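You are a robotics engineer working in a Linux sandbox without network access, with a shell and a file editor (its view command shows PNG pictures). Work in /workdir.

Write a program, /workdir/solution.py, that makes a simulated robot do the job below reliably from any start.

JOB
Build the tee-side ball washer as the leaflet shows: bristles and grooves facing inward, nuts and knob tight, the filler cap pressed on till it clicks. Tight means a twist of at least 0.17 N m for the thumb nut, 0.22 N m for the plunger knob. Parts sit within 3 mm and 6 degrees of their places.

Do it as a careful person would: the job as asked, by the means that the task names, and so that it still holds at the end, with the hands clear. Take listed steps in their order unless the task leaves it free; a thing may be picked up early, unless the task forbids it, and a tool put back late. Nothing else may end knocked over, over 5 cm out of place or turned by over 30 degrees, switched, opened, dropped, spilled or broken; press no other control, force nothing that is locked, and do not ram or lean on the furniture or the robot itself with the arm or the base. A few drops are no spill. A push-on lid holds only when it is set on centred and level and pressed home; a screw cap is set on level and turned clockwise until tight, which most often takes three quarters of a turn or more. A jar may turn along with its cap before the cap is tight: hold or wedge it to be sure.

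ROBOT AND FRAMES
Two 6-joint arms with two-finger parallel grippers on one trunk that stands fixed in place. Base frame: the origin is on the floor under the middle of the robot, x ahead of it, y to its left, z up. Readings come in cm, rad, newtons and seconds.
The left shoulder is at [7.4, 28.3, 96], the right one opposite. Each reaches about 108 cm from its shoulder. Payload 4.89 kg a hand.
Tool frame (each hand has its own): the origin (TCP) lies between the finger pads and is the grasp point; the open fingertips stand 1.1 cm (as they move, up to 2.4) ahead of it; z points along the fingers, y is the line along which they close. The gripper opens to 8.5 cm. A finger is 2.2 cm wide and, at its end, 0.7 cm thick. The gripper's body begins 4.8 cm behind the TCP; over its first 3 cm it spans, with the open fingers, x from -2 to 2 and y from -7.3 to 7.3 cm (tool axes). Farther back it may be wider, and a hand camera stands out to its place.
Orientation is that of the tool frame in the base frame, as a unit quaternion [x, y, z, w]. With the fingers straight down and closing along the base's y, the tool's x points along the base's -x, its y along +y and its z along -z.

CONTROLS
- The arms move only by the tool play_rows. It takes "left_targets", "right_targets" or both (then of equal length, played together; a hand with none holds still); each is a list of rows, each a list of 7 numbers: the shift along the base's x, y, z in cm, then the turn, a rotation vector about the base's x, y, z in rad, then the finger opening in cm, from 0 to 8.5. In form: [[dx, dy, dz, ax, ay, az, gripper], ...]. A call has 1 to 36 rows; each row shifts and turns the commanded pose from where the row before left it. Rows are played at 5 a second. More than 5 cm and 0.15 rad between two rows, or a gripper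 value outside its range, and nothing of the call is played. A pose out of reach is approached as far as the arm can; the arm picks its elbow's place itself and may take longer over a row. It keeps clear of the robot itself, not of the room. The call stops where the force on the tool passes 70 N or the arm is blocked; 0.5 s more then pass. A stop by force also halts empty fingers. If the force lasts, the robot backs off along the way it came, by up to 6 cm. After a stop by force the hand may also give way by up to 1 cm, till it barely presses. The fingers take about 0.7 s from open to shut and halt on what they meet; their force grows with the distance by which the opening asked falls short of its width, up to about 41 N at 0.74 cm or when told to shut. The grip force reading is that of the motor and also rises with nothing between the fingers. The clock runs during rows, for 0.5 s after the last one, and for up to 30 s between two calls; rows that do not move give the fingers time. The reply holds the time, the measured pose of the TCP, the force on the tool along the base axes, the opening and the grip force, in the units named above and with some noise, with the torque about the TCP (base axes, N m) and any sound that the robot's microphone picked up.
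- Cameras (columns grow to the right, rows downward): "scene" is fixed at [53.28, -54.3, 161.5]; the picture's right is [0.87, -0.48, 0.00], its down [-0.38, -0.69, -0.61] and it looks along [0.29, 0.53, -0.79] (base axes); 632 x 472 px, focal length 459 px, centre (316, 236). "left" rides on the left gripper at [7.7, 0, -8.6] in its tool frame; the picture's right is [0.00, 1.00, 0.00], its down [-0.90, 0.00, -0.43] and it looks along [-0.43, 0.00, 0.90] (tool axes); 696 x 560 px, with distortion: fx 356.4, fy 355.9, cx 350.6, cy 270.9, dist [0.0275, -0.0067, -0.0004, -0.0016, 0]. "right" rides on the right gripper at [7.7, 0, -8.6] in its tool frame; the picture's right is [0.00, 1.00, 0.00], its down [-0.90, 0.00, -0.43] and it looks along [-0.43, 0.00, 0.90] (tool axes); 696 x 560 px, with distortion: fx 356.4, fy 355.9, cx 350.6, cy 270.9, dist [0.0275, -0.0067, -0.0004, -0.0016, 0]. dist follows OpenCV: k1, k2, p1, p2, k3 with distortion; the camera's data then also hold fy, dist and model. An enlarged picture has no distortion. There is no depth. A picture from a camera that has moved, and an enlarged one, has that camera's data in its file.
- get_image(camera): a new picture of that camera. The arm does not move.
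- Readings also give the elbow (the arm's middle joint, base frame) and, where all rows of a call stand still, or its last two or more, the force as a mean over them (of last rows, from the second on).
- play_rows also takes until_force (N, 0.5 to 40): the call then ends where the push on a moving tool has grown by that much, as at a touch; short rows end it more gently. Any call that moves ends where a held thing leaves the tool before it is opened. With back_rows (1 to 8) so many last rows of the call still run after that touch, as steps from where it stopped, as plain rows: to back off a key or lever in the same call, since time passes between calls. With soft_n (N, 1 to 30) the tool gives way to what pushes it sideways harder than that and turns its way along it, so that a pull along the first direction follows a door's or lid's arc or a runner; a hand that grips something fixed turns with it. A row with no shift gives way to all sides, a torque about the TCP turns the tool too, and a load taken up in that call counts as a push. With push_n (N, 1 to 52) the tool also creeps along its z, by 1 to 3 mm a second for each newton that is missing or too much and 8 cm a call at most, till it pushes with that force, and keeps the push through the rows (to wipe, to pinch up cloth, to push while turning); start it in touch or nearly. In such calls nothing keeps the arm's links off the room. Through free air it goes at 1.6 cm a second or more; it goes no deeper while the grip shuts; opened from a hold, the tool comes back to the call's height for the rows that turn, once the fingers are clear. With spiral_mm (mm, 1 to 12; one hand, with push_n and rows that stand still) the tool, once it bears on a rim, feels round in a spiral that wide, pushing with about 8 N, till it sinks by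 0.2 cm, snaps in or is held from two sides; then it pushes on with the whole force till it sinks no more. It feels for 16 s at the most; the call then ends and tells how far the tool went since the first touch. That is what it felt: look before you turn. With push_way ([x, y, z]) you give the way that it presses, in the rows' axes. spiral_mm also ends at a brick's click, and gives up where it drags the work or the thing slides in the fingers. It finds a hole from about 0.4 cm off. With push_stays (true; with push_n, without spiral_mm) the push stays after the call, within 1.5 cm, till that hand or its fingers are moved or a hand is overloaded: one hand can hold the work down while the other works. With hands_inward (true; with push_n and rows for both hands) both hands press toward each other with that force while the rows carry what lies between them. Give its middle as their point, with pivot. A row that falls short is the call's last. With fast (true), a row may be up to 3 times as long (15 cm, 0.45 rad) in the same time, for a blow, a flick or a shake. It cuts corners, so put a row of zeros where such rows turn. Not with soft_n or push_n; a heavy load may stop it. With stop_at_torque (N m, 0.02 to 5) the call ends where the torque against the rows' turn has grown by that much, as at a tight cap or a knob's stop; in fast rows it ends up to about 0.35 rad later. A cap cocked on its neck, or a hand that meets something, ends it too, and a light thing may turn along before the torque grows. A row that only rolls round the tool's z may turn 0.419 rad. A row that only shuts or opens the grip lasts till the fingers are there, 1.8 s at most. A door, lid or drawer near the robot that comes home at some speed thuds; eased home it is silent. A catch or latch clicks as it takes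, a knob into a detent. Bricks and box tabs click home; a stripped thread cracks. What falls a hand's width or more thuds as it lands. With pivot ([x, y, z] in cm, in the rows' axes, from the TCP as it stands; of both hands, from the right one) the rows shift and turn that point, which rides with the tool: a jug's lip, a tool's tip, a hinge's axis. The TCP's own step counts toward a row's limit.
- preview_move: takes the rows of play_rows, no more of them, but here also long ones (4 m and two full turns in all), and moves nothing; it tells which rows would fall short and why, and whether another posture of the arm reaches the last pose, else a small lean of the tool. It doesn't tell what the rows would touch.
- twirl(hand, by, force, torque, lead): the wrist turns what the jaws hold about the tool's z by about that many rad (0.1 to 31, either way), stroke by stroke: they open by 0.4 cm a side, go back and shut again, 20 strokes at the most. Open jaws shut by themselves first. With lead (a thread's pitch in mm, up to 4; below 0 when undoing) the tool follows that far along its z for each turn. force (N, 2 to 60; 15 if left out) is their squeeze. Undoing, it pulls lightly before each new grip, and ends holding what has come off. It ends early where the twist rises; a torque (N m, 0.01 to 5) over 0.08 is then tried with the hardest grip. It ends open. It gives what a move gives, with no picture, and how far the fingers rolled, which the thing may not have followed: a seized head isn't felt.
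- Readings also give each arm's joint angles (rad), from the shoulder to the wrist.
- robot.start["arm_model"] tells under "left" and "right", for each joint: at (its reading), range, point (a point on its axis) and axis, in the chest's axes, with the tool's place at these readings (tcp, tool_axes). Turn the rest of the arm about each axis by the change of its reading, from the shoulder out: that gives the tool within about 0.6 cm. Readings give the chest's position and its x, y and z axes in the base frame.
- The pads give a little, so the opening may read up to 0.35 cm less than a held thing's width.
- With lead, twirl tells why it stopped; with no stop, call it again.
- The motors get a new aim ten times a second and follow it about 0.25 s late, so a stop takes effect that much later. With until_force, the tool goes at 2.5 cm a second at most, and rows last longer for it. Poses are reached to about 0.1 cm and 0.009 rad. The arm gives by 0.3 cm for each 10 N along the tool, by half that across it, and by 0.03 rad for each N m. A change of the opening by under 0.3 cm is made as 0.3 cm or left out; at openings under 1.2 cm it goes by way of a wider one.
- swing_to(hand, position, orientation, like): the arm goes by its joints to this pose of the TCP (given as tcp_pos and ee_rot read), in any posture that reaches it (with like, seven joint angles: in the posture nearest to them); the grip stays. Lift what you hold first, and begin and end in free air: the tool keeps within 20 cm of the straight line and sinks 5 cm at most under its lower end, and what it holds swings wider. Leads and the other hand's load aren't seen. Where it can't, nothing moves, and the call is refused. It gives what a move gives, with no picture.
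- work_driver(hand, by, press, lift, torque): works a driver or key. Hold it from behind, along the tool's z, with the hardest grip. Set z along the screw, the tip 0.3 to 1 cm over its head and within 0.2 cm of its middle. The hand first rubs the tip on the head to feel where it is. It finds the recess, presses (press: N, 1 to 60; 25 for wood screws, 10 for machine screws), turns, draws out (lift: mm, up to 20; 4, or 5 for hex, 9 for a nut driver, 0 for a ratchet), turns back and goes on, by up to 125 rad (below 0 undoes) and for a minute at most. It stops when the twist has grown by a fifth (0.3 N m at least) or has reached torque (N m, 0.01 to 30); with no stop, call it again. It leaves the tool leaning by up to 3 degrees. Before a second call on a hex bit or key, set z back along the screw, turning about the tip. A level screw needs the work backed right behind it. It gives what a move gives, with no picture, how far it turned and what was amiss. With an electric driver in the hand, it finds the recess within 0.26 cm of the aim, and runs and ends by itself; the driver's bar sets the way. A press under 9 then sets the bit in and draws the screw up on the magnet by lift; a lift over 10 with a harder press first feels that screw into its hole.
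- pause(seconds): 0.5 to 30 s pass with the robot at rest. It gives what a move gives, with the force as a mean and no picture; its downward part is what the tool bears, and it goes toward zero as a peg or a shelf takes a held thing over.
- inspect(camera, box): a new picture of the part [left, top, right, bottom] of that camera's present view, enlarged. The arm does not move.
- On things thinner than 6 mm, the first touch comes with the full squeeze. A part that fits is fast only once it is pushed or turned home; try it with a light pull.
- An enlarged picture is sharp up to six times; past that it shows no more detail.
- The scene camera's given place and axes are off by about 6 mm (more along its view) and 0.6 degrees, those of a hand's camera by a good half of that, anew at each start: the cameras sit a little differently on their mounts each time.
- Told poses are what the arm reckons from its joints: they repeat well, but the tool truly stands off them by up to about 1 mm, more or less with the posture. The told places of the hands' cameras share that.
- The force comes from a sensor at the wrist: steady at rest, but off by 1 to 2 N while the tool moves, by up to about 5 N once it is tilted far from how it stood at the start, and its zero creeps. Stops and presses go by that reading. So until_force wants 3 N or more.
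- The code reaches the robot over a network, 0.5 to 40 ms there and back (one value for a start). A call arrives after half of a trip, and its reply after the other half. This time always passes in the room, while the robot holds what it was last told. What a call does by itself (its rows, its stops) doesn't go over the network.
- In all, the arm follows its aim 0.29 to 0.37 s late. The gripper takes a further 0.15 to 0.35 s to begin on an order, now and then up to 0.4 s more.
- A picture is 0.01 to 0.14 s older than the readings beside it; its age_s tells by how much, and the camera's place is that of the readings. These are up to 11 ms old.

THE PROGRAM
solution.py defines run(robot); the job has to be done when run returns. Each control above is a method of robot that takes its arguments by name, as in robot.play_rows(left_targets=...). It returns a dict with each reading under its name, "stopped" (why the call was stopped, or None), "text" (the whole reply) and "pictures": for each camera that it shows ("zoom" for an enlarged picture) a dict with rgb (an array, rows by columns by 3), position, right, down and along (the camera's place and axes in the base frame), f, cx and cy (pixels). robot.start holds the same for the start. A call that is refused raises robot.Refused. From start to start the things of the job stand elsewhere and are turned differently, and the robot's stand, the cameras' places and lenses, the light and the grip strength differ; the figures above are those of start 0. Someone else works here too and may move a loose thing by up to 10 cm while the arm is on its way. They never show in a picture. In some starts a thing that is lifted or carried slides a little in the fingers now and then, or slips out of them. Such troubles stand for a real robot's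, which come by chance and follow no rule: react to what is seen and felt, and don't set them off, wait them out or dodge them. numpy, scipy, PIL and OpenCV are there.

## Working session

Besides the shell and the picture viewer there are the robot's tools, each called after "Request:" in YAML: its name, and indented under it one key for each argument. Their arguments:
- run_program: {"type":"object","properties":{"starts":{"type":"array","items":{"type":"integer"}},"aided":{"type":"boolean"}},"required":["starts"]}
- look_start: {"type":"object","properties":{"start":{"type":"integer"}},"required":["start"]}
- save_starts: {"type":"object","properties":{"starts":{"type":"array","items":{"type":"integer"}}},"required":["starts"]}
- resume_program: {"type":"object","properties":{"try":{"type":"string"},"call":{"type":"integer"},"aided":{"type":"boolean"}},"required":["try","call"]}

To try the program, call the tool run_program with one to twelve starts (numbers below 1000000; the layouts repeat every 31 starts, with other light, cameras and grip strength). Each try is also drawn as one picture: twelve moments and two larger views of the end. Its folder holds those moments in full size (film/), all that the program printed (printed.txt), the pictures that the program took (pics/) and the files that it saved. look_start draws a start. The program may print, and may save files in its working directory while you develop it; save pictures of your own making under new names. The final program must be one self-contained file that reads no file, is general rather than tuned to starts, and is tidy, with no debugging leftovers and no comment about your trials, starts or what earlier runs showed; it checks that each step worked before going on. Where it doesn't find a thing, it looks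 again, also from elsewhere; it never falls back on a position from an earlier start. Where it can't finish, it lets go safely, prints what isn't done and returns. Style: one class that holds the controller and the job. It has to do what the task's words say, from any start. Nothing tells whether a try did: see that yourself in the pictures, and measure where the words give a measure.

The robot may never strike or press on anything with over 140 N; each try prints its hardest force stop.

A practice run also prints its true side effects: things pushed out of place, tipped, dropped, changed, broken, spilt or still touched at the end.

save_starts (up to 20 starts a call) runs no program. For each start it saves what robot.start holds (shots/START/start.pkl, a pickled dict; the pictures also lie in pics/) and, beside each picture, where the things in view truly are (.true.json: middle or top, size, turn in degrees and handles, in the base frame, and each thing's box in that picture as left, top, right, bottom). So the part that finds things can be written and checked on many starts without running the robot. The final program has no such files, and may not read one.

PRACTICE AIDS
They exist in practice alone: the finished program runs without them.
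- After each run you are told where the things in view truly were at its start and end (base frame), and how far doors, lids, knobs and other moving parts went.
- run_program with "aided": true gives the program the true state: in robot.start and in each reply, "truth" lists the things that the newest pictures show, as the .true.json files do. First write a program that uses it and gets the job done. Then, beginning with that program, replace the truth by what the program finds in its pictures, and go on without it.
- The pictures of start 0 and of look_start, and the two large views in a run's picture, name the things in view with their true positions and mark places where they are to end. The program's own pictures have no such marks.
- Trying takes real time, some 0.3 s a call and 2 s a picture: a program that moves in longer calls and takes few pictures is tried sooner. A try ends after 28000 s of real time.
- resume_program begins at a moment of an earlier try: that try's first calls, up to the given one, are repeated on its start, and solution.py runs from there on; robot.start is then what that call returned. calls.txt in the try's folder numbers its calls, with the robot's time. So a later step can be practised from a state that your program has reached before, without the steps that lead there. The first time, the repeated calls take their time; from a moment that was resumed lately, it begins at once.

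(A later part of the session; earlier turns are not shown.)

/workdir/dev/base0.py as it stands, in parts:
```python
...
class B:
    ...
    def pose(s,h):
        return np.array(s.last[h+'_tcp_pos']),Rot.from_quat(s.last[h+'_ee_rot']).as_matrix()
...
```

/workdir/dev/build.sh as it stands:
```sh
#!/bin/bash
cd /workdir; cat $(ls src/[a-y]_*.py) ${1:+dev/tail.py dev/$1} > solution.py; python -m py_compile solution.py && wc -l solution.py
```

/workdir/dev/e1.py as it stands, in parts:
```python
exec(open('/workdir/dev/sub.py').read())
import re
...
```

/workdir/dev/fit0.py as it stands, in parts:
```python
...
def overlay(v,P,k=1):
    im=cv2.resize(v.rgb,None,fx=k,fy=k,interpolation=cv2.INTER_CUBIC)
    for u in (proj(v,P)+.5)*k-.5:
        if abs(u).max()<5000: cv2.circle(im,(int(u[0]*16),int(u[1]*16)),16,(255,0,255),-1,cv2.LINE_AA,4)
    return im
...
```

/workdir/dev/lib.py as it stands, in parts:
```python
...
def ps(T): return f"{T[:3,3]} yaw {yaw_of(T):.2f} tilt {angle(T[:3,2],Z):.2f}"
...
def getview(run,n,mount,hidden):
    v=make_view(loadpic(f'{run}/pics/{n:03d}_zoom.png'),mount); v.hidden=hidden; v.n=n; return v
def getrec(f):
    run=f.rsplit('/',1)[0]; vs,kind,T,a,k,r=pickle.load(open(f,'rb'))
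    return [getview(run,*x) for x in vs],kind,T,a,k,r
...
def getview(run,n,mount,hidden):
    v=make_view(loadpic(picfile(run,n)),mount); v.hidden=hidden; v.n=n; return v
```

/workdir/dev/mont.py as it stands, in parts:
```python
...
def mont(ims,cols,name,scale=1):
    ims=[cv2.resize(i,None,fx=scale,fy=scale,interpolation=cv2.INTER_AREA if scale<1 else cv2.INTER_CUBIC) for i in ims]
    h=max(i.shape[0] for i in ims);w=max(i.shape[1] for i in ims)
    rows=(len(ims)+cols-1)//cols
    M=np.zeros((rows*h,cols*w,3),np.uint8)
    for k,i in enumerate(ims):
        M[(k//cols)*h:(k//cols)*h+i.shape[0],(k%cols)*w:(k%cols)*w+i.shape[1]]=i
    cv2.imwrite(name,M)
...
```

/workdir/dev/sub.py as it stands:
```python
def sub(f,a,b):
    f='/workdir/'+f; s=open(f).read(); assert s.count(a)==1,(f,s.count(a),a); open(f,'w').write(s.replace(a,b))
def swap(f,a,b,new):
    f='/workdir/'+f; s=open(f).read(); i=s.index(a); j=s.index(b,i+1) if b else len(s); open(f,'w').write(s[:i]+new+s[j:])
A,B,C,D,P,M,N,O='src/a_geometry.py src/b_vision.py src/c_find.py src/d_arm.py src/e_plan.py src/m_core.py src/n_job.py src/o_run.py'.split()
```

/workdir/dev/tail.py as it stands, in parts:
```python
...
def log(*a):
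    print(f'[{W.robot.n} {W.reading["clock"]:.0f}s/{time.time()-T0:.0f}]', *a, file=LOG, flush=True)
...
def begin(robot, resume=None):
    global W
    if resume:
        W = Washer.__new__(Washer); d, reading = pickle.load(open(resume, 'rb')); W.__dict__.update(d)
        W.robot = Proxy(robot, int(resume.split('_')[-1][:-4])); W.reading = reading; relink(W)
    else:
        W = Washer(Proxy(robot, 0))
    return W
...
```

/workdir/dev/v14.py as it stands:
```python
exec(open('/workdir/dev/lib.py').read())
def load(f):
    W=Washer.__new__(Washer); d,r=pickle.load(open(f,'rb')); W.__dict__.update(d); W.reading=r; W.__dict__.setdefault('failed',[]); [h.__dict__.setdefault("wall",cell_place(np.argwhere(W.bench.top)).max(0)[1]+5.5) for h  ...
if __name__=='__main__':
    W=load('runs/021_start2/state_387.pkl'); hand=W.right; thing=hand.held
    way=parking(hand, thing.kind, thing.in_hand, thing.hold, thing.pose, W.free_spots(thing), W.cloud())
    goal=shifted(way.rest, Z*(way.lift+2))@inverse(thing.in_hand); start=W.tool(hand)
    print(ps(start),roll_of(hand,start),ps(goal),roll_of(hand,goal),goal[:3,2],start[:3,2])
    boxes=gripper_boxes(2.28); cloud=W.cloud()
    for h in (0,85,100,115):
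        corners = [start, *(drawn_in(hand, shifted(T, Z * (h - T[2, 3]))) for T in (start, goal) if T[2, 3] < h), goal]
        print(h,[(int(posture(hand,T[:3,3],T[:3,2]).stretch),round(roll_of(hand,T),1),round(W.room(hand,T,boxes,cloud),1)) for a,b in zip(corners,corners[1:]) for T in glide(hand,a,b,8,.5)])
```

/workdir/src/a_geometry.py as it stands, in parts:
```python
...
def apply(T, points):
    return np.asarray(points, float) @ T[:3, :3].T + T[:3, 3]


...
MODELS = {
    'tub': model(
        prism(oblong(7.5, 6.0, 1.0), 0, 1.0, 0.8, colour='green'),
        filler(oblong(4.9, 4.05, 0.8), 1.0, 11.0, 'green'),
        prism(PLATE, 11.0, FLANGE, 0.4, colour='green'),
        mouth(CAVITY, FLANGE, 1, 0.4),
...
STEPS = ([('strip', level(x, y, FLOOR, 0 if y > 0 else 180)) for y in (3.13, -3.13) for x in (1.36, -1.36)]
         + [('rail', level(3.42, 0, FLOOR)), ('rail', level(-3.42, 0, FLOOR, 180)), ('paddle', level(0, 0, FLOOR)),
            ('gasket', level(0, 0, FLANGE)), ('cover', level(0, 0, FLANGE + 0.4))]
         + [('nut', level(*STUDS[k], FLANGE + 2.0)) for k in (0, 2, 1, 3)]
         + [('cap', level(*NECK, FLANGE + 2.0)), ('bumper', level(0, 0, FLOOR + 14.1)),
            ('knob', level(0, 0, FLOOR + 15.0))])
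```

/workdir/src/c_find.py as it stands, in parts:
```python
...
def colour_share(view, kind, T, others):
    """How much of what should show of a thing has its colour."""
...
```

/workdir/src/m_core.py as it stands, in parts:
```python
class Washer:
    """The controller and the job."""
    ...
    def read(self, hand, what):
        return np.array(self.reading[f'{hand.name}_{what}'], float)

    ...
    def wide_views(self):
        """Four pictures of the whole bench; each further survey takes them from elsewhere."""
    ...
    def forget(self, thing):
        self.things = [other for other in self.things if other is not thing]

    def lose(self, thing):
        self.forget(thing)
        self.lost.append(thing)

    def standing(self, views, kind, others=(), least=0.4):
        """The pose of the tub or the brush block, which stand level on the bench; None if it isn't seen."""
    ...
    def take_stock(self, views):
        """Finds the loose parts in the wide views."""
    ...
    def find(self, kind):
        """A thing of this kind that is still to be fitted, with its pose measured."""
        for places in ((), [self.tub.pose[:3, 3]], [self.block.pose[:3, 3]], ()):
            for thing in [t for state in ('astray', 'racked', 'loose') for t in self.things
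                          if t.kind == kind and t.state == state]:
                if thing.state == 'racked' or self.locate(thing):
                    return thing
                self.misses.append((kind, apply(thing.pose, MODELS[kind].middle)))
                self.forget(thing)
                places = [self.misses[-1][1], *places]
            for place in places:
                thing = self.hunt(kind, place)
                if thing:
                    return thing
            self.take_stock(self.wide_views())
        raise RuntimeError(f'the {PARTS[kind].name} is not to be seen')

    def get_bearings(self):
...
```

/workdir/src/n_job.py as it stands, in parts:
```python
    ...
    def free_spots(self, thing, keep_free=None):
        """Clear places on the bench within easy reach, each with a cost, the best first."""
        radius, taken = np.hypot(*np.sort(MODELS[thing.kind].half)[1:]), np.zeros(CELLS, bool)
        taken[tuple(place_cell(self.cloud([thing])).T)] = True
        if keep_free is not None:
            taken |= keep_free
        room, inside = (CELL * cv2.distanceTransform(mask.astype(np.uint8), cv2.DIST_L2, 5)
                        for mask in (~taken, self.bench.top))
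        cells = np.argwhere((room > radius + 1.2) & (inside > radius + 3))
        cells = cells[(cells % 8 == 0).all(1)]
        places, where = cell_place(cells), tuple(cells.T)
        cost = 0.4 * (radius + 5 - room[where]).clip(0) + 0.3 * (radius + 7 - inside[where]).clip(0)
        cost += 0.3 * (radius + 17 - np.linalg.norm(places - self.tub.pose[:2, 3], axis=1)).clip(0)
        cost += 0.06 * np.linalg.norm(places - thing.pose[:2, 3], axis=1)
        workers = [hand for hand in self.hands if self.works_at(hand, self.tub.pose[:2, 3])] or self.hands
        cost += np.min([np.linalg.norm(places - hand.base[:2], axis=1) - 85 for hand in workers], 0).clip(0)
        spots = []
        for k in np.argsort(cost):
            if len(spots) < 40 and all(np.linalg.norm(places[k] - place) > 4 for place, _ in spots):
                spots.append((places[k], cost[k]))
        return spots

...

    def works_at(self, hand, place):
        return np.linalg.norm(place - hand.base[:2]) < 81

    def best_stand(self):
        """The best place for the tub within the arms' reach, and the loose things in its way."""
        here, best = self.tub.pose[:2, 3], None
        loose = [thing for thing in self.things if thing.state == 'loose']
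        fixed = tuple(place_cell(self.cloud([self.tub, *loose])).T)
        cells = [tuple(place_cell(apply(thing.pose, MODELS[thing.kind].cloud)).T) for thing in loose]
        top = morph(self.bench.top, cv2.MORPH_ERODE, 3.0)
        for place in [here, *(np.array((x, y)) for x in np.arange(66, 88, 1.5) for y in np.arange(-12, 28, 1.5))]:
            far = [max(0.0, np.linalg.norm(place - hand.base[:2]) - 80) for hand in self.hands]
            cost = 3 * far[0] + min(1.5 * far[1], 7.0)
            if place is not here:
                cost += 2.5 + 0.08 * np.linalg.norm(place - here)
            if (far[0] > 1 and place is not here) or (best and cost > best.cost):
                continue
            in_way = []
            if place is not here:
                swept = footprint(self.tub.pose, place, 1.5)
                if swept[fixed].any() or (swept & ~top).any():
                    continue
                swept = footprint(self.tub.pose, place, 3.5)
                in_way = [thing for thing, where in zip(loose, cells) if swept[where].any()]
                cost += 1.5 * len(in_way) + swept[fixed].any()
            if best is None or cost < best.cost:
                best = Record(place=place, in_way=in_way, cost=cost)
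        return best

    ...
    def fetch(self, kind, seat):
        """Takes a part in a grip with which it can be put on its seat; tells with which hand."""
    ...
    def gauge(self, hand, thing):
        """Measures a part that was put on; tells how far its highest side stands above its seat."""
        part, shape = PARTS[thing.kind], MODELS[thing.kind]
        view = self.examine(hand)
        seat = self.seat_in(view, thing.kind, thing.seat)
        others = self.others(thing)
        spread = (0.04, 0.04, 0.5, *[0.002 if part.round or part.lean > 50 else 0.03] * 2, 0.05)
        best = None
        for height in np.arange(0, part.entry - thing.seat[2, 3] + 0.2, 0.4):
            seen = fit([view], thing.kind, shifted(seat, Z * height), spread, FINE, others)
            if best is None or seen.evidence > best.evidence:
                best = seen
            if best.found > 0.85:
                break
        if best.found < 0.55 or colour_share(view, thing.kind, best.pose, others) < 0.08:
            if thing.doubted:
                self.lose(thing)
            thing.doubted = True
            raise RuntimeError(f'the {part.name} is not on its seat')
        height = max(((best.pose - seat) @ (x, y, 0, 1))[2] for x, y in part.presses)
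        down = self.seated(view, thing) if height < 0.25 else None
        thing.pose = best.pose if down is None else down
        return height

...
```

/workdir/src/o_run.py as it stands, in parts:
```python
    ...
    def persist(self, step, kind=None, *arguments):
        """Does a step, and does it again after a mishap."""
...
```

```bash
cd /workdir; cat > /tmp/e.py <<'E'
exec(open('/workdir/dev/sub.py').read())
sub(N,"loose = [thing for thing in self.things if thing.state == 'loose']","loose = [thing for thing in self.things if thing.state in ('loose', 'astray')]")
sub(N,"""        workers = [hand for hand in self.hands if self.works_at(hand, self.tub.pose[:2, 3])] or self.hands
""","""        far = [np.linalg.norm(self.tub.pose[:2, 3] - hand.base[:2]) for hand in self.hands]
        workers = [hand for hand, distance in zip(self.hands, far) if distance <= max(81, min(far))]
""")
sub(N,"""    def works_at(self, hand, place):
        return np.linalg.norm(place - hand.base[:2]) < 81

""","")
sub(N,"if best.found < 0.55 or colour_share(view, thing.kind, best.pose, others) < 0.08:","if best.found < 0.55 or (best.found < 0.9 and colour_share(view, thing.kind, best.pose, others) < 0.08):")
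sub(N,"""                else:
                    self.take_stock(self.wide_views())
""","""                else:
                    self.forget(thing)
                    self.take_stock(self.wide_views())
""")
E
python /tmp/e.py; cat > dev/x8.py <<'E'
_standing = Washer.standing
def standing(self, views, kind, others=(), least=0.4):
    r = _standing(self, views, kind, others, least)
    if len(views) == 5:
        import copy
        pickle.dump(([(v.n, copy.deepcopy(v.mount), v.hidden) for v in views], kind, self.tub.pose, (others,), {}, r), open(f'cal_{views[-1].n}.pkl', 'wb'))
    return r
Washer.standing = standing
def run(robot):
    w = begin(robot)
    try:
        w.persist(w.get_bearings); thing = w.find('strip'); w.fetch(*STEPS[0]); print('ok')
    except Exception: log(traceback.format_exc()); print('FAILED')
E
dev/build.sh x8.py; grep -h "calibrate" runs/02[126]*/log.txt | grep -v "EXC\|TROUBLE" | sed -E 's/.*ov 0.00//' | tr -d '[]' | awk '{d=sqrt($1*$1+$2*$2+$3*$3); print d}' | sort -n | tail -8
```

```text
2198 solution.py
0.824099
1.03037
1.04264
1.06415
1.11203
1.11863
1.11885
1.13429
```

Request:
run_program:
  starts: [19]
  aided: true

```text
start 19: the program ran to its end; ended at 65 s after 34 calls; force stops 0; side effects: none; picture: runs/027_start19/film.png
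truly, at the start (base frame, cm): washer tub middle [83.2, 8.4, 81.5], turned -50.0 degrees; brush strip middle [78.7, 40.4, 80.4], turned -99.0 degrees; brush strip middle [77.9, 35.5, 80.4], turned -99.0 degrees; brush strip middle [77.1, 30.5, 80.4], turned -99.0 degrees; brush strip middle [76.3, 25.6, 80.4], turned -99.0 degrees; guide rail middle [71.2, 42.6, 80.4], turned -99.0 degrees; guide rail middle [70.5, 38.1, 80.4], turned -99.0 degrees; ball paddle middle [69.1, 29.2, 82.8], turned -99.0 degrees; lid gasket middle [91.4, -12.8, 75.4], turned 154.0 degrees; washer cover middle [65.2, 1.5, 75.6], turned 98.0 degrees; splash bumper middle [74.6, -15.6, 74.4], turned 22.0 degrees; thumb nut middle [66.9, -15.2, 74.5], turned -95.0 degrees; thumb nut middle [83.7, -23.7, 74.5], turned -72.0 degrees; thumb nut middle [76.4, -8.0, 74.5], turned -93.0 degrees; thumb nut middle [108.8, -17.2, 74.5], turned 94.0 degrees; plunger knob middle [72.8, -30.7, 77.0], turned -173.0 degrees
truly, at the end (base frame, cm): washer tub middle [83.2, 8.4, 81.5], turned -50.0 degrees; brush strip middle [78.7, 40.4, 80.4], turned -99.0 degrees; brush strip middle [77.9, 35.5, 80.4], turned -99.0 degrees; brush strip middle [77.1, 30.5, 80.4], turned -99.0 degrees; brush strip middle [76.3, 25.6, 80.4], turned -99.0 degrees; guide rail middle [71.2, 42.6, 80.4], turned -99.0 degrees; guide rail middle [70.5, 38.1, 80.4], turned -99.0 degrees; ball paddle middle [69.1, 29.2, 82.8], turned -99.0 degrees; lid gasket middle [91.4, -12.8, 75.4], turned 154.0 degrees; washer cover middle [65.2, 1.5, 75.6], turned 98.0 degrees; splash bumper middle [74.6, -15.6, 74.4], turned 22.0 degrees; thumb nut middle [66.9, -15.2, 74.5], turned -95.0 degrees; thumb nut middle [83.7, -23.7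, 74.5], turned -72.0 degrees; thumb nut middle [76.4, -8.0, 74.5], turned -93.0 degrees; thumb nut middle [108.8, -17.2, 74.5], turned 94.0 degrees; plunger knob middle [72.8, -30.7, 77.0], turned -173.0 degrees
FAILED
```

```bash
cd /workdir; tail -25 runs/027_start19/log.txt | cut -c1-220; ls runs/027_start19 runs/027_start19/pics | head -60 | tr '\n' ' '
```

```text
[17 30s/34] calibrate right [83.23  8.37 74.  ] yaw -49.8 tilt 0.0 found 0.90 n 1395 cr 0.71 ev 2.01 ov 0.00 [-0.083 -0.097 -0.157] [-2.178 -8.276 -3.502]
[28 53s/56] calibrate left [83.24  8.44 74.  ] yaw -49.6 tilt 0.0 found 0.88 n 1356 cr 0.91 ev 2.00 ov 0.00 [ 0.804 -0.345 -0.736] [0.171 6.935 4.377]
[32 58s/64] stock 3.1s [2, 3, 5, 6] tub [83.2  8.4 81.5] -50/0; block [74.3 32.5 76. ] -100/0; cover [65.2  1.5 75.4] 97/0; gasket [ 91.4 -12.8  75.1] 154/0; knob [ 72.7 -30.8  76.8] -1/4; bumper [ 74.5 -15.7  74.3] 22/2
[32 58s/64] SAVED bearings
[32 58s/65]   picks strip left tool [77.17 24.66 87.38] yaw 79.7 tilt 172.0 w 0.7 op 2.7 cost 3.5 1.3s
[34 65s/71]    fit strip 34 [77.29 24.33 74.6 ] y-101.3 f0.45 n38 d [ 0.17 -0.04 -0.  ] [-0.1  0.  -1. ]
[34 65s/71]    EXC in take RuntimeError('the brush strip is not where it was')
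[34 65s/71]    EXC in fetch RuntimeError('the brush strip is not where it was')
[34 65s/71] Traceback (most recent call last):
  File "solution.py", line 2197, in run
    w.persist(w.get_bearings); thing = w.find('strip'); w.fetch(*STEPS[0]); print('ok')
                                                        ~~~~~~~^^^^^^^^^^^
  File "solution.py", line 2090, in g
    try: r = f(self, *a, **k)
             ~^^^^^^^^^^^^^^^
  File "solution.py", line 1765, in fetch
    self.take(thing, pick)
    ~~~~~~~~~^^^^^^^^^^^^^
  File "solution.py", line 2090, in g
    try: r = f(self, *a, **k)
             ~^^^^^^^^^^^^^^^
  File "solution.py", line 1540, in take
    raise RuntimeError(f'the {name} is not where it was')
RuntimeError: the brush strip is not where it was

runs/027_start19: cal_17.pkl cal_28.pkl calls.txt film film.png fit_34_strip.pkl log.txt pics printed.txt solution.py state_32.pkl stock_32.pkl  runs/027_start19/pics: 000_left.json 000_left.png 000_right.json 000_right.png 000_scene.json 000_scene.png 002_zoom.json 002_zoom.png 003_zoom.json 003_zoom.png 006_zoom.json 006_zoom.png 007_zoom.json 007_zoom.png 012_zoom.json 012_zoom.png 014_zoom.json 014_zoom.png 017_zoom.json 017_zoom.png 019_zoom.json 019_zoom.png 022_zoom.json 022_zoom.png 026_zoom.json 026_zoom.png 029_zoom.json 029_zoom.png 031_zoom.json 031_zoom.png 034_zoom.json 034_zoom.png 036_zoom.json 036_zoom.png 039_zoom.json 039_zoom.png 041_zoom.json 041_zoom.png 044_zoom.json 044_zoom.png 
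```

```bash
cd /workdir; cat > /tmp/m.py <<'E'
exec(open('/workdir/dev/v14.py').read().split("if __name__")[0])
W=load('runs/027_start19/state_32.pkl')
print(ps(W.block.pose))
for t in W.things:
    if t.state=='racked': print(t.kind, apply(t.pose,MODELS[t.kind].middle*(0,0,1)).round(2), end='; ')
V,kind,T,a,k,r=getrec('runs/027_start19/fit_34_strip.pkl')
ims=[overlay(V[0],[(kind,T)]),overlay(V[0],[(kind,r.pose)])]
close=[getview('runs/027_start19',n,W.left.mount,[]) for n in (30,32)]
ims+=[overlay(v,[('rack',W.block.pose)]) for v in close]
mont(ims,2,'pics/m.png',1)
E
python /tmp/m.py
```

```text
[74.278 32.51  74.   ] yaw -100.30 tilt 0.00
strip [77.12 24.37 80.4 ]; strip [78.01 29.29 80.4 ]; strip [78.91 34.21 80.4 ]; strip [79.8  39.13 80.4 ]; rail [71.07 37.21 80.4 ]; rail [71.87 41.64 80.4 ]; paddle [69.45 28.31 82.75]; 
```

View /workdir/pics/m.png

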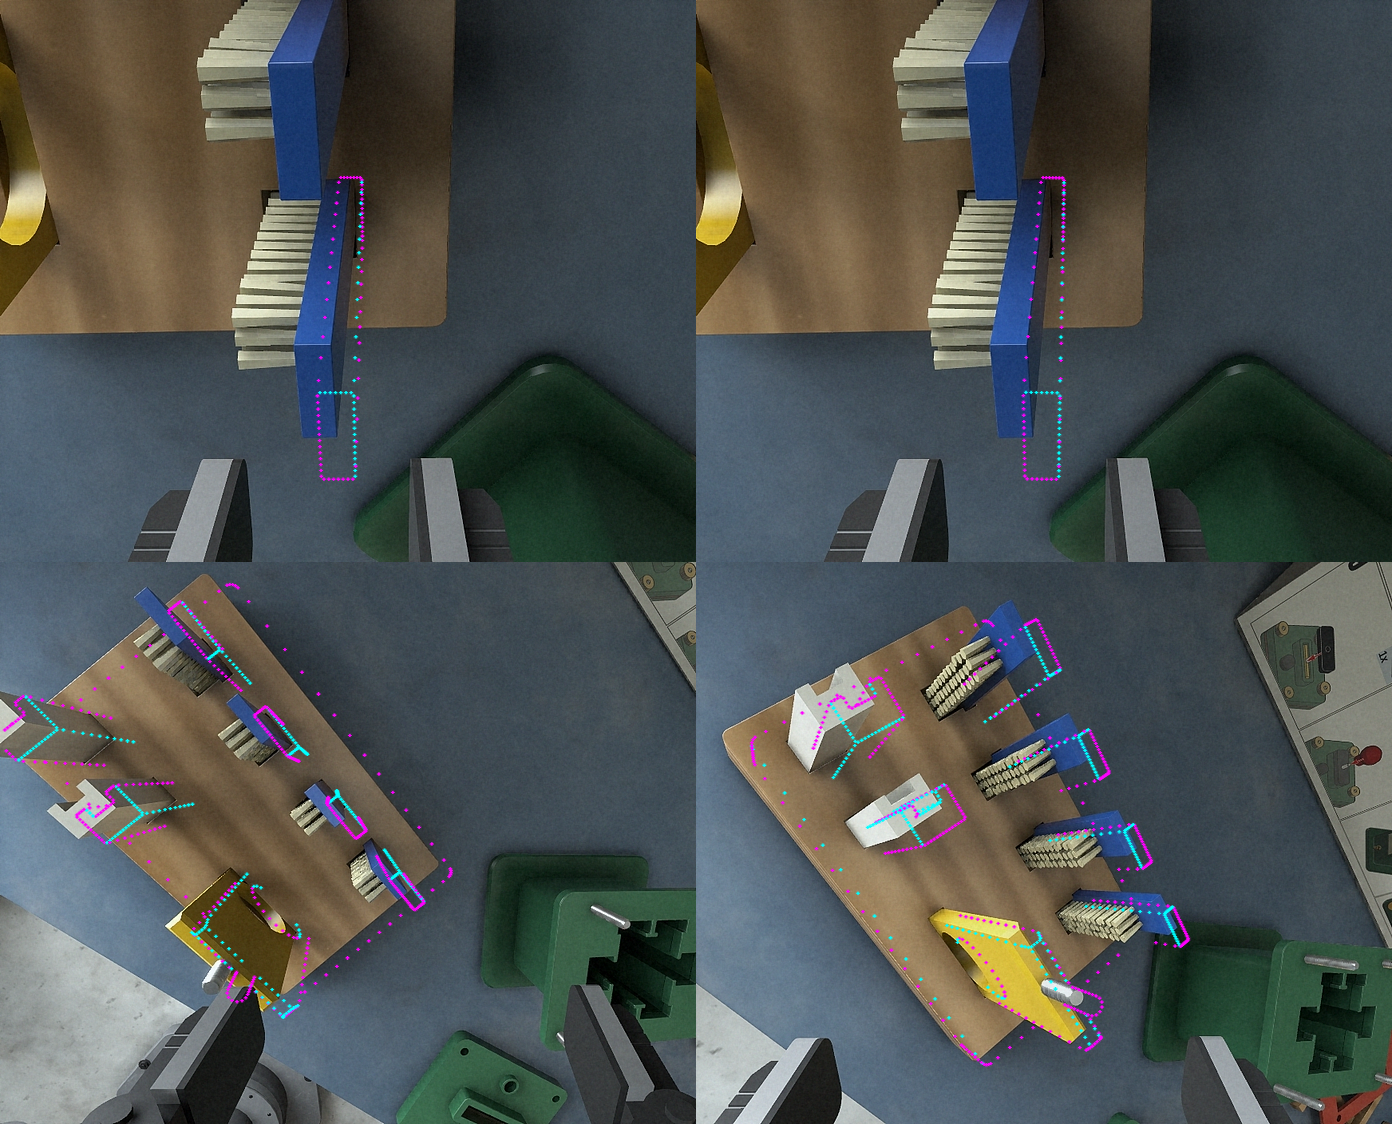

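```bash
cd /workdir && wc -l src/*.py && cat dev/build.sh && cat src/a_geometry.py
```

```text
   328 src/a_geometry.py
   161 src/b_vision.py
   331 src/c_find.py
   126 src/d_arm.py
   208 src/e_plan.py
   369 src/m_core.py
   427 src/n_job.py
    98 src/o_run.py
  2048 total
#!/bin/bash
cd /workdir; cat $(ls src/[a-y]_*.py) ${1:+dev/tail.py dev/$1} > solution.py; python -m py_compile solution.py && wc -l solution.py
"""Builds the tee-side ball washer.

Every part has a small solid model. The hand cameras find a part by its colour, a fit of the
model's edges gives its pose, and a planner picks a grasp that suits both the place where the
part lies and the place where it belongs. Lengths are in cm, poses are 4 x 4 matrices.
"""
from contextlib import suppress
from types import SimpleNamespace as Record

import cv2
import numpy as np
from scipy.ndimage import gaussian_filter1d, label
from scipy.spatial import ConvexHull
from scipy.spatial.transform import Rotation

X, Y, Z = np.eye(3)
BENCH = 74.0                                    # height of the bench top
NEAREST_WALL = 68.0                             # the wall to the robot's left is at least so far off


# ---------------------------------------------------------------- poses

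def pose(at=(0, 0, 0), turn=(0, 0, 0)):
    """A pose from a place and a rotation vector or matrix."""
    T = np.eye(4)
    T[:3, :3] = turn if np.ndim(turn) == 2 else cv2.Rodrigues(np.array(turn, float))[0]
    T[:3, 3] = at
    return T


def level(x, y, z, degrees=0.0):
    return pose((x, y, z), Z * np.radians(degrees))


def unit(v):
    return v / (np.linalg.norm(v, axis=-1, keepdims=True) + 1e-12)


def frame(at, z, y):
    """The pose with this z axis and its y axis as near as can be to y."""
    z = unit(np.array(z, float))
    x = unit(np.cross(y, z))
    return pose(at, np.array([x, np.cross(z, x), z]).T)


def inverse(T):
    return pose(-T[:3, 3] @ T[:3, :3], T[:3, :3].T)


def apply(T, points):
    return np.asarray(points, float) @ T[:3, :3].T + T[:3, 3]


def shifted(T, by):
    return pose(T[:3, 3] + by, T[:3, :3])


def turned(T, turn, about):
    R = pose(turn=turn)[:3, :3]
    return pose(about + R @ (T[:3, 3] - about), R @ T[:3, :3])


def turn_between(A, B):
    return Rotation.from_matrix(B[:3, :3] @ A[:3, :3].T).as_rotvec()


def angle(a, b):
    return float(np.degrees(np.arccos(np.clip(unit(a) @ unit(b), -1, 1))))


def swing(a, b):
    """The shortest turn that takes direction a to direction b."""
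    return unit(np.cross(a, b)) * np.radians(angle(a, b))


def yaw_of(T):
    return float(np.degrees(np.arctan2(T[1, 0], T[0, 0])))


# ---------------------------------------------------------------- solid models

def oblong(hx, hy, r=0.0, at=(0, 0)):
    """A rectangle with round corners, counter-clockwise."""
    points = []
    for k, (sx, sy) in enumerate(((1, 1), (-1, 1), (-1, -1), (1, -1))):
        for a in (k + np.linspace(0, 1, 6 if r else 1)) * np.pi / 2:
            points.append((sx * (hx - r) + r * np.cos(a), sy * (hy - r) + r * np.sin(a)))
    return np.array(points) + at


def circle(r, at=(0, 0), sides=24):
    a = np.arange(sides) * 2 * np.pi / sides
    return np.c_[np.cos(a), np.sin(a)] * r * (1 + 3.3 / sides ** 2) + at


def ring(outline, z):
    return np.c_[outline, np.full(len(outline), z)]


def edge_samples(a, b, normal_1, normal_2, step):
    """Points along the edges a-b, each with its direction and the normals of both faces."""
    rows = [np.zeros((0, 4, 3))]
    for p, q, m, n in zip(a, b, np.broadcast_to(normal_1, a.shape), np.broadcast_to(normal_2, a.shape)):
        count = int(np.clip(round(np.linalg.norm(q - p) / step), 1, 14))
        rows.append([[p + (q - p) * (i + 0.5) / count, unit(q - p), m, n] for i in range(count)])
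    return np.concatenate(rows)


def convex(corners):
    hull = ConvexHull(corners)
    middle = corners.mean(0)
    return Record(corners=corners[hull.vertices], planes=np.unique(hull.equations.round(6), axis=0),
                  middle=middle, radius=np.linalg.norm(corners - middle, axis=1).max())


def skin(solid, step=0.4):
    """Points on the surface of a convex solid."""
    low, high = solid.corners.min(0), solid.corners.max(0)
    axes = [np.linspace(a, b, int((b - a) / step) + 2) for a, b in zip(low, high)]
    grid = np.stack(np.meshgrid(*axes), -1).reshape(-1, 3)
    depth = grid @ solid.planes[:, :3].T + solid.planes[:, 3]
    outside, nearest = depth.max(1), solid.planes[depth.argmax(1), :3]
    near = (outside > -0.5 * step) & (outside < 0.6 * step)
    return (grid - outside[:, None] * nearest)[near]


def loft(rings, step, ends=(True, True), colour=None, solid=True):
    """A body through rings that rise one above the other."""
    rings = np.array(rings, float)
    onward = np.roll(rings, -1, 1)
    walls = unit(np.cross(onward[:-1] - rings[:-1], rings[1:] - rings[:-1]))
    faces = [-Z, *walls, Z]
    edges = [edge_samples(rings[i], onward[i], faces[i], faces[i + 1], step)
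             for i in range(0 if ends[0] else 1, len(rings) - (0 if ends[1] else 1))]
    edges += [edge_samples(rings[i], rings[i + 1], np.roll(wall, 1, 0), wall, step)
              for i, wall in enumerate(walls)]
    solids = [convex(rings.reshape(-1, 3))] if solid else []
    for each in solids:
        each.colour = colour
    return Record(edges=np.concatenate(edges), solids=solids)


def prism(outline, z0, z1, step, **options):
    return loft([ring(outline, z0), ring(outline, z1)], step, **options)


def lathe(profile, step, at=(0, 0), sides=24, **options):
    return loft([ring(circle(r, at, sides), z) for r, z in profile], step, **options)


def filler(outline, z0, z1, colour=None):
    """A solid without edges of its own."""
    return Record(edges=np.zeros((0, 4, 3)), solids=prism(outline, z0, z1, 9, colour=colour).solids)


def mouth(outline, z, facing, step):
    """The rim of a hole in a face that looks up (facing 1) or down (-1)."""
    a = ring(outline, z)
    b = np.roll(a, -1, 0)
    return Record(edges=edge_samples(a, b, facing * Z, unit(np.cross(Z, b - a)), step), solids=[])


def moved(piece, T):
    edges = piece.edges @ T[:3, :3].T
    edges[:, 0] += T[:3, 3]
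    solids = [convex(apply(T, solid.corners)) for solid in piece.solids]
    for new, old in zip(solids, piece.solids):
        new.colour = old.colour
    return Record(edges=edges, solids=solids)


def model(*pieces):
    solids = [solid for piece in pieces for solid in piece.solids]
    corners = np.concatenate([solid.corners for solid in solids])
    low, high = corners.min(0), corners.max(0)
    cloud = np.concatenate([skin(solid) for solid in solids])
    return Record(edges=np.concatenate([piece.edges for piece in pieces]), solids=solids, corners=corners,
                  middle=(low + high) / 2, half=(high - low) / 2, cloud=cloud,
                  radius=np.linalg.norm(corners - (low + high) / 2, axis=1).max())


def mirrored(quarter):
    """A whole outline from its part in the first quadrant."""
    quarter = np.array(quarter, float)
    half = np.r_[quarter, quarter[::-1] * (-1, 1)]
    return np.r_[half, -half]


FLOOR, FLANGE, STUD_TOP = 1.4, 11.8, 15.1       # heights in the tub
STUDS = ((4.42, 4.37), (-4.42, 4.37), (-5.72, -4.26), (5.72, -4.26))
NECK = (0.0, -3.57)
PLATE = oblong(6.8, 5.45, 1.0)
CAVITY = mirrored([(4.28, 1.18), (2.54, 1.18), (2.54, 0.78), (2.27, 0.78), (2.27, 2.72), (2.53, 2.72),
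                   (2.53, 3.54), (0.19, 3.54), (0.19, 2.72), (0.44, 2.72), (0.44, 2.42)])
RAIL = np.array([(0.8, 1.1), (-0.8, 1.1), (-0.8, 0.575), (-0.3, 0.575), (-0.3, -0.575), (-0.8, -0.575),
                 (-0.8, -1.1), (0.8, -1.1)])
KNOB_HEAD = [(1.1, 1.5), (1.7, 1.9), (1.95, 2.6), (1.8, 3.4), (1.2, 4.0), (0.1, 4.1)]

MODELS = {
    'tub': model(
        prism(oblong(7.5, 6.0, 1.0), 0, 1.0, 0.8, colour='green'),
        filler(oblong(4.9, 4.05, 0.8), 1.0, 11.0, 'green'),
        prism(PLATE, 11.0, FLANGE, 0.4, colour='green'),
        mouth(CAVITY, FLANGE, 1, 0.4),
        *[lathe([(0.3, FLANGE), (0.3, 15.0), (0.22, STUD_TOP)], 0.25, at, 12, ends=(False, True))
          for at in STUDS]),
    'block': model(prism(oblong(11.0, 7.5, 0.5), 0, 4.0, 0.6, colour='wood')),
    'strip': model(
        loft([ring(oblong(1.1 - c, 0.35 - c), z) for c, z in ((0.2, 0), (0, 0.2), (0, 11.6))], 0.1, colour='blue'),
        filler(oblong(0.75, 0.75, at=(0, -1.1)), 1.8, 9.8)),
    'rail': model(
        prism(RAIL, 0, 11.6, 0.15, solid=False),
        filler(oblong(0.55, 1.1, at=(0.25, 0)), 0, 11.6, 'white'),
        *[filler(oblong(0.25, 0.2625, at=(-0.55, y)), 0, 11.6, 'white') for y in (-0.8375, 0.8375)]),
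    'paddle': model(
        loft([ring(oblong(3.0 - c, 0.5 - c), z) for c, z in ((0.3, 0), (0, 0.3), (0, 13.7), (0.2, 14.1))], 0.15,
             colour='gold'),
        *[moved(mouth(circle(2.2, (0, 4.8)), 0.5 * side, side, 0.5), pose(turn=X * np.pi / 2))
          for side in (1, -1)],
        lathe([(0.4, 14.1), (0.4, 16.2), (0.3, 16.3)], 0.25, sides=12, ends=(False, True))),
    'gasket': model(
        prism(PLATE, 0, 0.4, 0.4, solid=False),
        *[mouth(oblong(4.46, 3.67), z, facing, 0.4) for z, facing in ((0, -1), (0.4, 1))],
        *[mouth(circle(0.38, at, 16), z, facing, 0.4) for at in STUDS for z, facing in ((0, -1), (0.4, 1))],
        *[filler(oblong(1.17, 5.45, 1.0, (x, 0)), 0, 0.4, 'red') for x in (-5.63, 5.63)],
        *[filler(oblong(5.8, 0.895, at=(0, y)), 0, 0.4, 'red') for y in (-4.565, 4.565)]),
    'cover': model(
        prism(PLATE, 0, 1.6, 0.4, colour='green'),
        prism(oblong(3.79, 1.3, 0.4), 1.6, 3.2, 0.4, ends=(False, True), colour='green'),
        mouth(oblong(3.15, 0.62), 3.2, 1, 0.4),
        lathe([(0.8, 1.6), (0.8, 2.29)], 0.4, NECK, ends=(False, True), colour='green'),
        mouth(circle(0.59, NECK), 2.29, 1, 0.4),
        *[mouth(circle(0.37, at), 1.6, 1, 0.4) for at in STUDS]),
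    'nut': model(
        lathe([(0.7, 0), (0.7, 0.2)], 0.2, sides=32, ends=(True, False), colour='gold'),
        lathe([(1.14, 0.2), (1.14, 1.08)], 0.15, sides=40, colour='gold'),
        mouth(circle(0.34), 1.08, 1, 0.2), mouth(circle(0.34), 0, -1, 0.2)),
    'cap': model(
        lathe([(1.175, 0), (1.175, 1.13), (1.13, 1.25), (1.0, 1.3)], 0.2, sides=40, colour='black'),
        mouth(circle(0.82), 0, -1, 0.2)),
    'bumper': model(
        loft([ring(oblong(3.8 - c, 1.4 - c, 0.6 - c), z) for c, z in ((0.08, 0), (0, 0.08), (0, 0.82), (0.08, 0.9))],
             0.25, colour='black')),
    'knob': model(
        lathe([(1.1, 0), (1.1, 1.5)], 0.2, sides=32, ends=(True, False), colour='red'),
        lathe(KNOB_HEAD, 0.25, sides=40, ends=(False, False), colour='red'),
        mouth(circle(0.44), 0, -1, 0.2)),
}
RACKED = ([('strip', level(x, 4.25, 0.6)) for x in (7.5, 2.5, -2.5, -7.5)]
          + [('rail', level(x, -4.0, 0.6)) for x in (-4.05, -8.55)] + [('paddle', level(5.0, -4.0, 0.6))])
MODELS['rack'] = model(MODELS['block'], *[moved(MODELS[kind], T) for kind, T in RACKED])


# ---------------------------------------------------------------- the parts and their places

def tipped(*degrees, axes=(X,)):
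    return [pose(turn=axis * np.radians(d)) for d in degrees for axis in axes]


def lying(*rolls):
    return [pose(turn=X * np.pi / 2) @ level(0, 0, 0, roll) for roll in rolls]


def grip(at, across, width, depth, cost=0.0):
    """The pads close along across on the point at, their tips up to depth beyond it."""
    return Record(at=np.array(at, float), across=across, width=width, depth=depth, cost=cost)


def part(name, colour, seen_at, rests=tipped(0), leans=(), twins=(), alike=(), round=False, grips=(),
         entry=0.0, bite=0.7, drop=0.0, lean=0.0, base=None, pitch=0.0, torque=0.0, presses=((0, 0),)):
    """What the job knows of a kind of thing.

    seen_at: the height of its top as it lies; rests: the attitudes in which it can lie; leans: further tips
    when it leans on something; twins: half turns that keep its outline but not its details; alike: half
    turns that change nothing; entry: the height in the tub at which it meets its slot or stud; bite: how far
    below that it is surely on; drop: how far above its seat it may be let go; lean: by how many degrees the
    tool may lean as it puts the part in; base: the part that carries its seat; pitch and torque: of its
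    thread; presses: where a fingertip may press it home.
    """
    return Record(name=name, colour=colour, seen_at=seen_at, rests=rests, leans=leans, round=round, grips=grips,
                  twins=[0 * Z, *(np.pi * axis for axis in twins)], alike=[np.pi * axis for axis in alike],
                  entry=entry, bite=bite, drop=drop, lean=lean, base=base, pitch=pitch, torque=torque,
                  presses=presses)


ASLANT = tipped(-30, -15, 15, 30)
PARTS = {
    'tub': part('tub', 'green', FLANGE, twins=[Z]),
    'rack': part('brush block', 'blue', 11.5),
    'block': part('brush block', 'wood', 4.0, twins=[Z]),
    'strip': part('brush strip', 'blue', 0.8, lying(180, 0, 76, -76) + tipped(0), ASLANT, [Y], entry=FLANGE, drop=6.0,
                  lean=55, grips=[grip((0, 0, 10.7), Y, 0.7, 0.8), grip((0, 0, 10.2), X, 2.2, 0.8, 1.0),
                                  grip((0, 0, 6.5), X, 2.2, 0.8, 3.0), grip((0, 0, 2.0), X, 2.2, 0.8, 6.0),
                                  grip((0, -0.75, 6.5), Y, 2.2, 0.8, 6.0)]),
    'rail': part('guide rail', 'white', 1.4, lying(0, 90) + tipped(0), ASLANT, [Z], [X], entry=FLANGE, drop=6.0,
                 lean=55, grips=[grip((0, 0, z), across, width, 0.8, cost)
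                                 for z, cost in ((9.2, 0), (2.4, 0), (10.8, 2.5), (0.8, 2.5), (5.8, 4))
                                 for across, width in ((X, 1.6), (Y, 2.2))]),
    'paddle': part('paddle', 'gold', 0.8, lying(0, 90) + tipped(0), ASLANT, [Y], [Z], entry=FLOOR + 11.6, drop=4.0,
                   lean=55, grips=[grip((0, 0, z), across, width, 1.0, cost + (width > 1))
                                   for z, cost in ((11.5, 0), (12.9, 1.5), (8.2, 4), (1.3, 6))
                                   for across, width in ((Y, 1.0), (X, 6.0))]),
    'gasket': part('gasket', 'red', 0.8, leans=tipped(-8, 8, axes=(X, Y)), twins=[Z], alike=[Y], entry=STUD_TOP,
                   drop=2.0, lean=45, presses=((0, 4.5), (0, -4.5), (5.6, 0), (-5.6, 0)),
                   grips=[grip((aside, side * 4.565, 0.2), Y, 1.79, 0.2, abs(aside) / 2)
                          for side in (1, -1) for aside in (0, -2.2, 2.2)]
                   + [grip((side * 5.64, aside, 0.2), X, 2.36, 0.2, 0.5 + abs(aside) / 2)
                      for side in (1, -1) for aside in (0, -1.8, 1.8)]),
    'cover': part('cover', 'green', 1.6, leans=tipped(-10, 10, axes=(X, Y)), twins=[Z], entry=STUD_TOP + 0.2,
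                  lean=25, presses=((0, 3.7), (-2.9, -3.7), (2.9, -3.7), (5.6, 0), (-5.6, 0)),
                  grips=[grip((0, 0, 2.5), Y, 2.6, 0.65), grip((0, 0, 2.5), X, 7.58, 0.65, 1.5)]),
    'nut': part('thumb nut', 'gold', 1.2, tipped(0, 90), tipped(15, 30, 60), [X], round=True, entry=STUD_TOP,
                bite=0.45, lean=8, pitch=0.1, torque=0.26, grips=[grip((0, 0, 0.64), Y, 2.28, 0.38)]),
    'cap': part('filler cap', 'black', 1.3, tipped(0, 90), tipped(15, 30, 60), [X], round=True, entry=14.5,
                bite=0.28, lean=8, base='cover', grips=[grip((0, 0, 0.75), Y, 2.4, 0.45)]),
    'bumper': part('bumper', 'black', 1.1, tipped(0, 90), tipped(-36, -18, 18, 36) + tipped(-14, 14, axes=(Y,)),
                   alike=[X, Y, Z], entry=FLOOR + 16.3, lean=12, base='paddle', presses=((2.0, 0), (-2.0, 0)),
                   grips=[grip((x, 0, 0.45), Y, 2.8, 0.33, abs(x)) for x in (0, -1.2, 1.2, -2.4, 2.4)]
                   + [grip((0, 0, 0.45), X, 7.6, 0.33, 2.0)]),
    'knob': part('knob', 'red', 2.8, tipped(0, 74, 180), tipped(-25, 25), round=True, entry=FLOOR + 16.3,
                 bite=0.5, lean=8, base='paddle', pitch=0.125, torque=0.3, grips=[grip((0, 0, 2.7), Y, 3.88, 1.1)]),
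}
STEPS = ([('strip', level(x, y, FLOOR, 0 if y > 0 else 180)) for y in (3.13, -3.13) for x in (1.36, -1.36)]
         + [('rail', level(3.42, 0, FLOOR)), ('rail', level(-3.42, 0, FLOOR, 180)), ('paddle', level(0, 0, FLOOR)),
            ('gasket', level(0, 0, FLANGE)), ('cover', level(0, 0, FLANGE + 0.4))]
         + [('nut', level(*STUDS[k], FLANGE + 2.0)) for k in (0, 2, 1, 3)]
         + [('cap', level(*NECK, FLANGE + 2.0)), ('bumper', level(0, 0, FLOOR + 14.1)),
            ('knob', level(0, 0, FLOOR + 15.0))])
```

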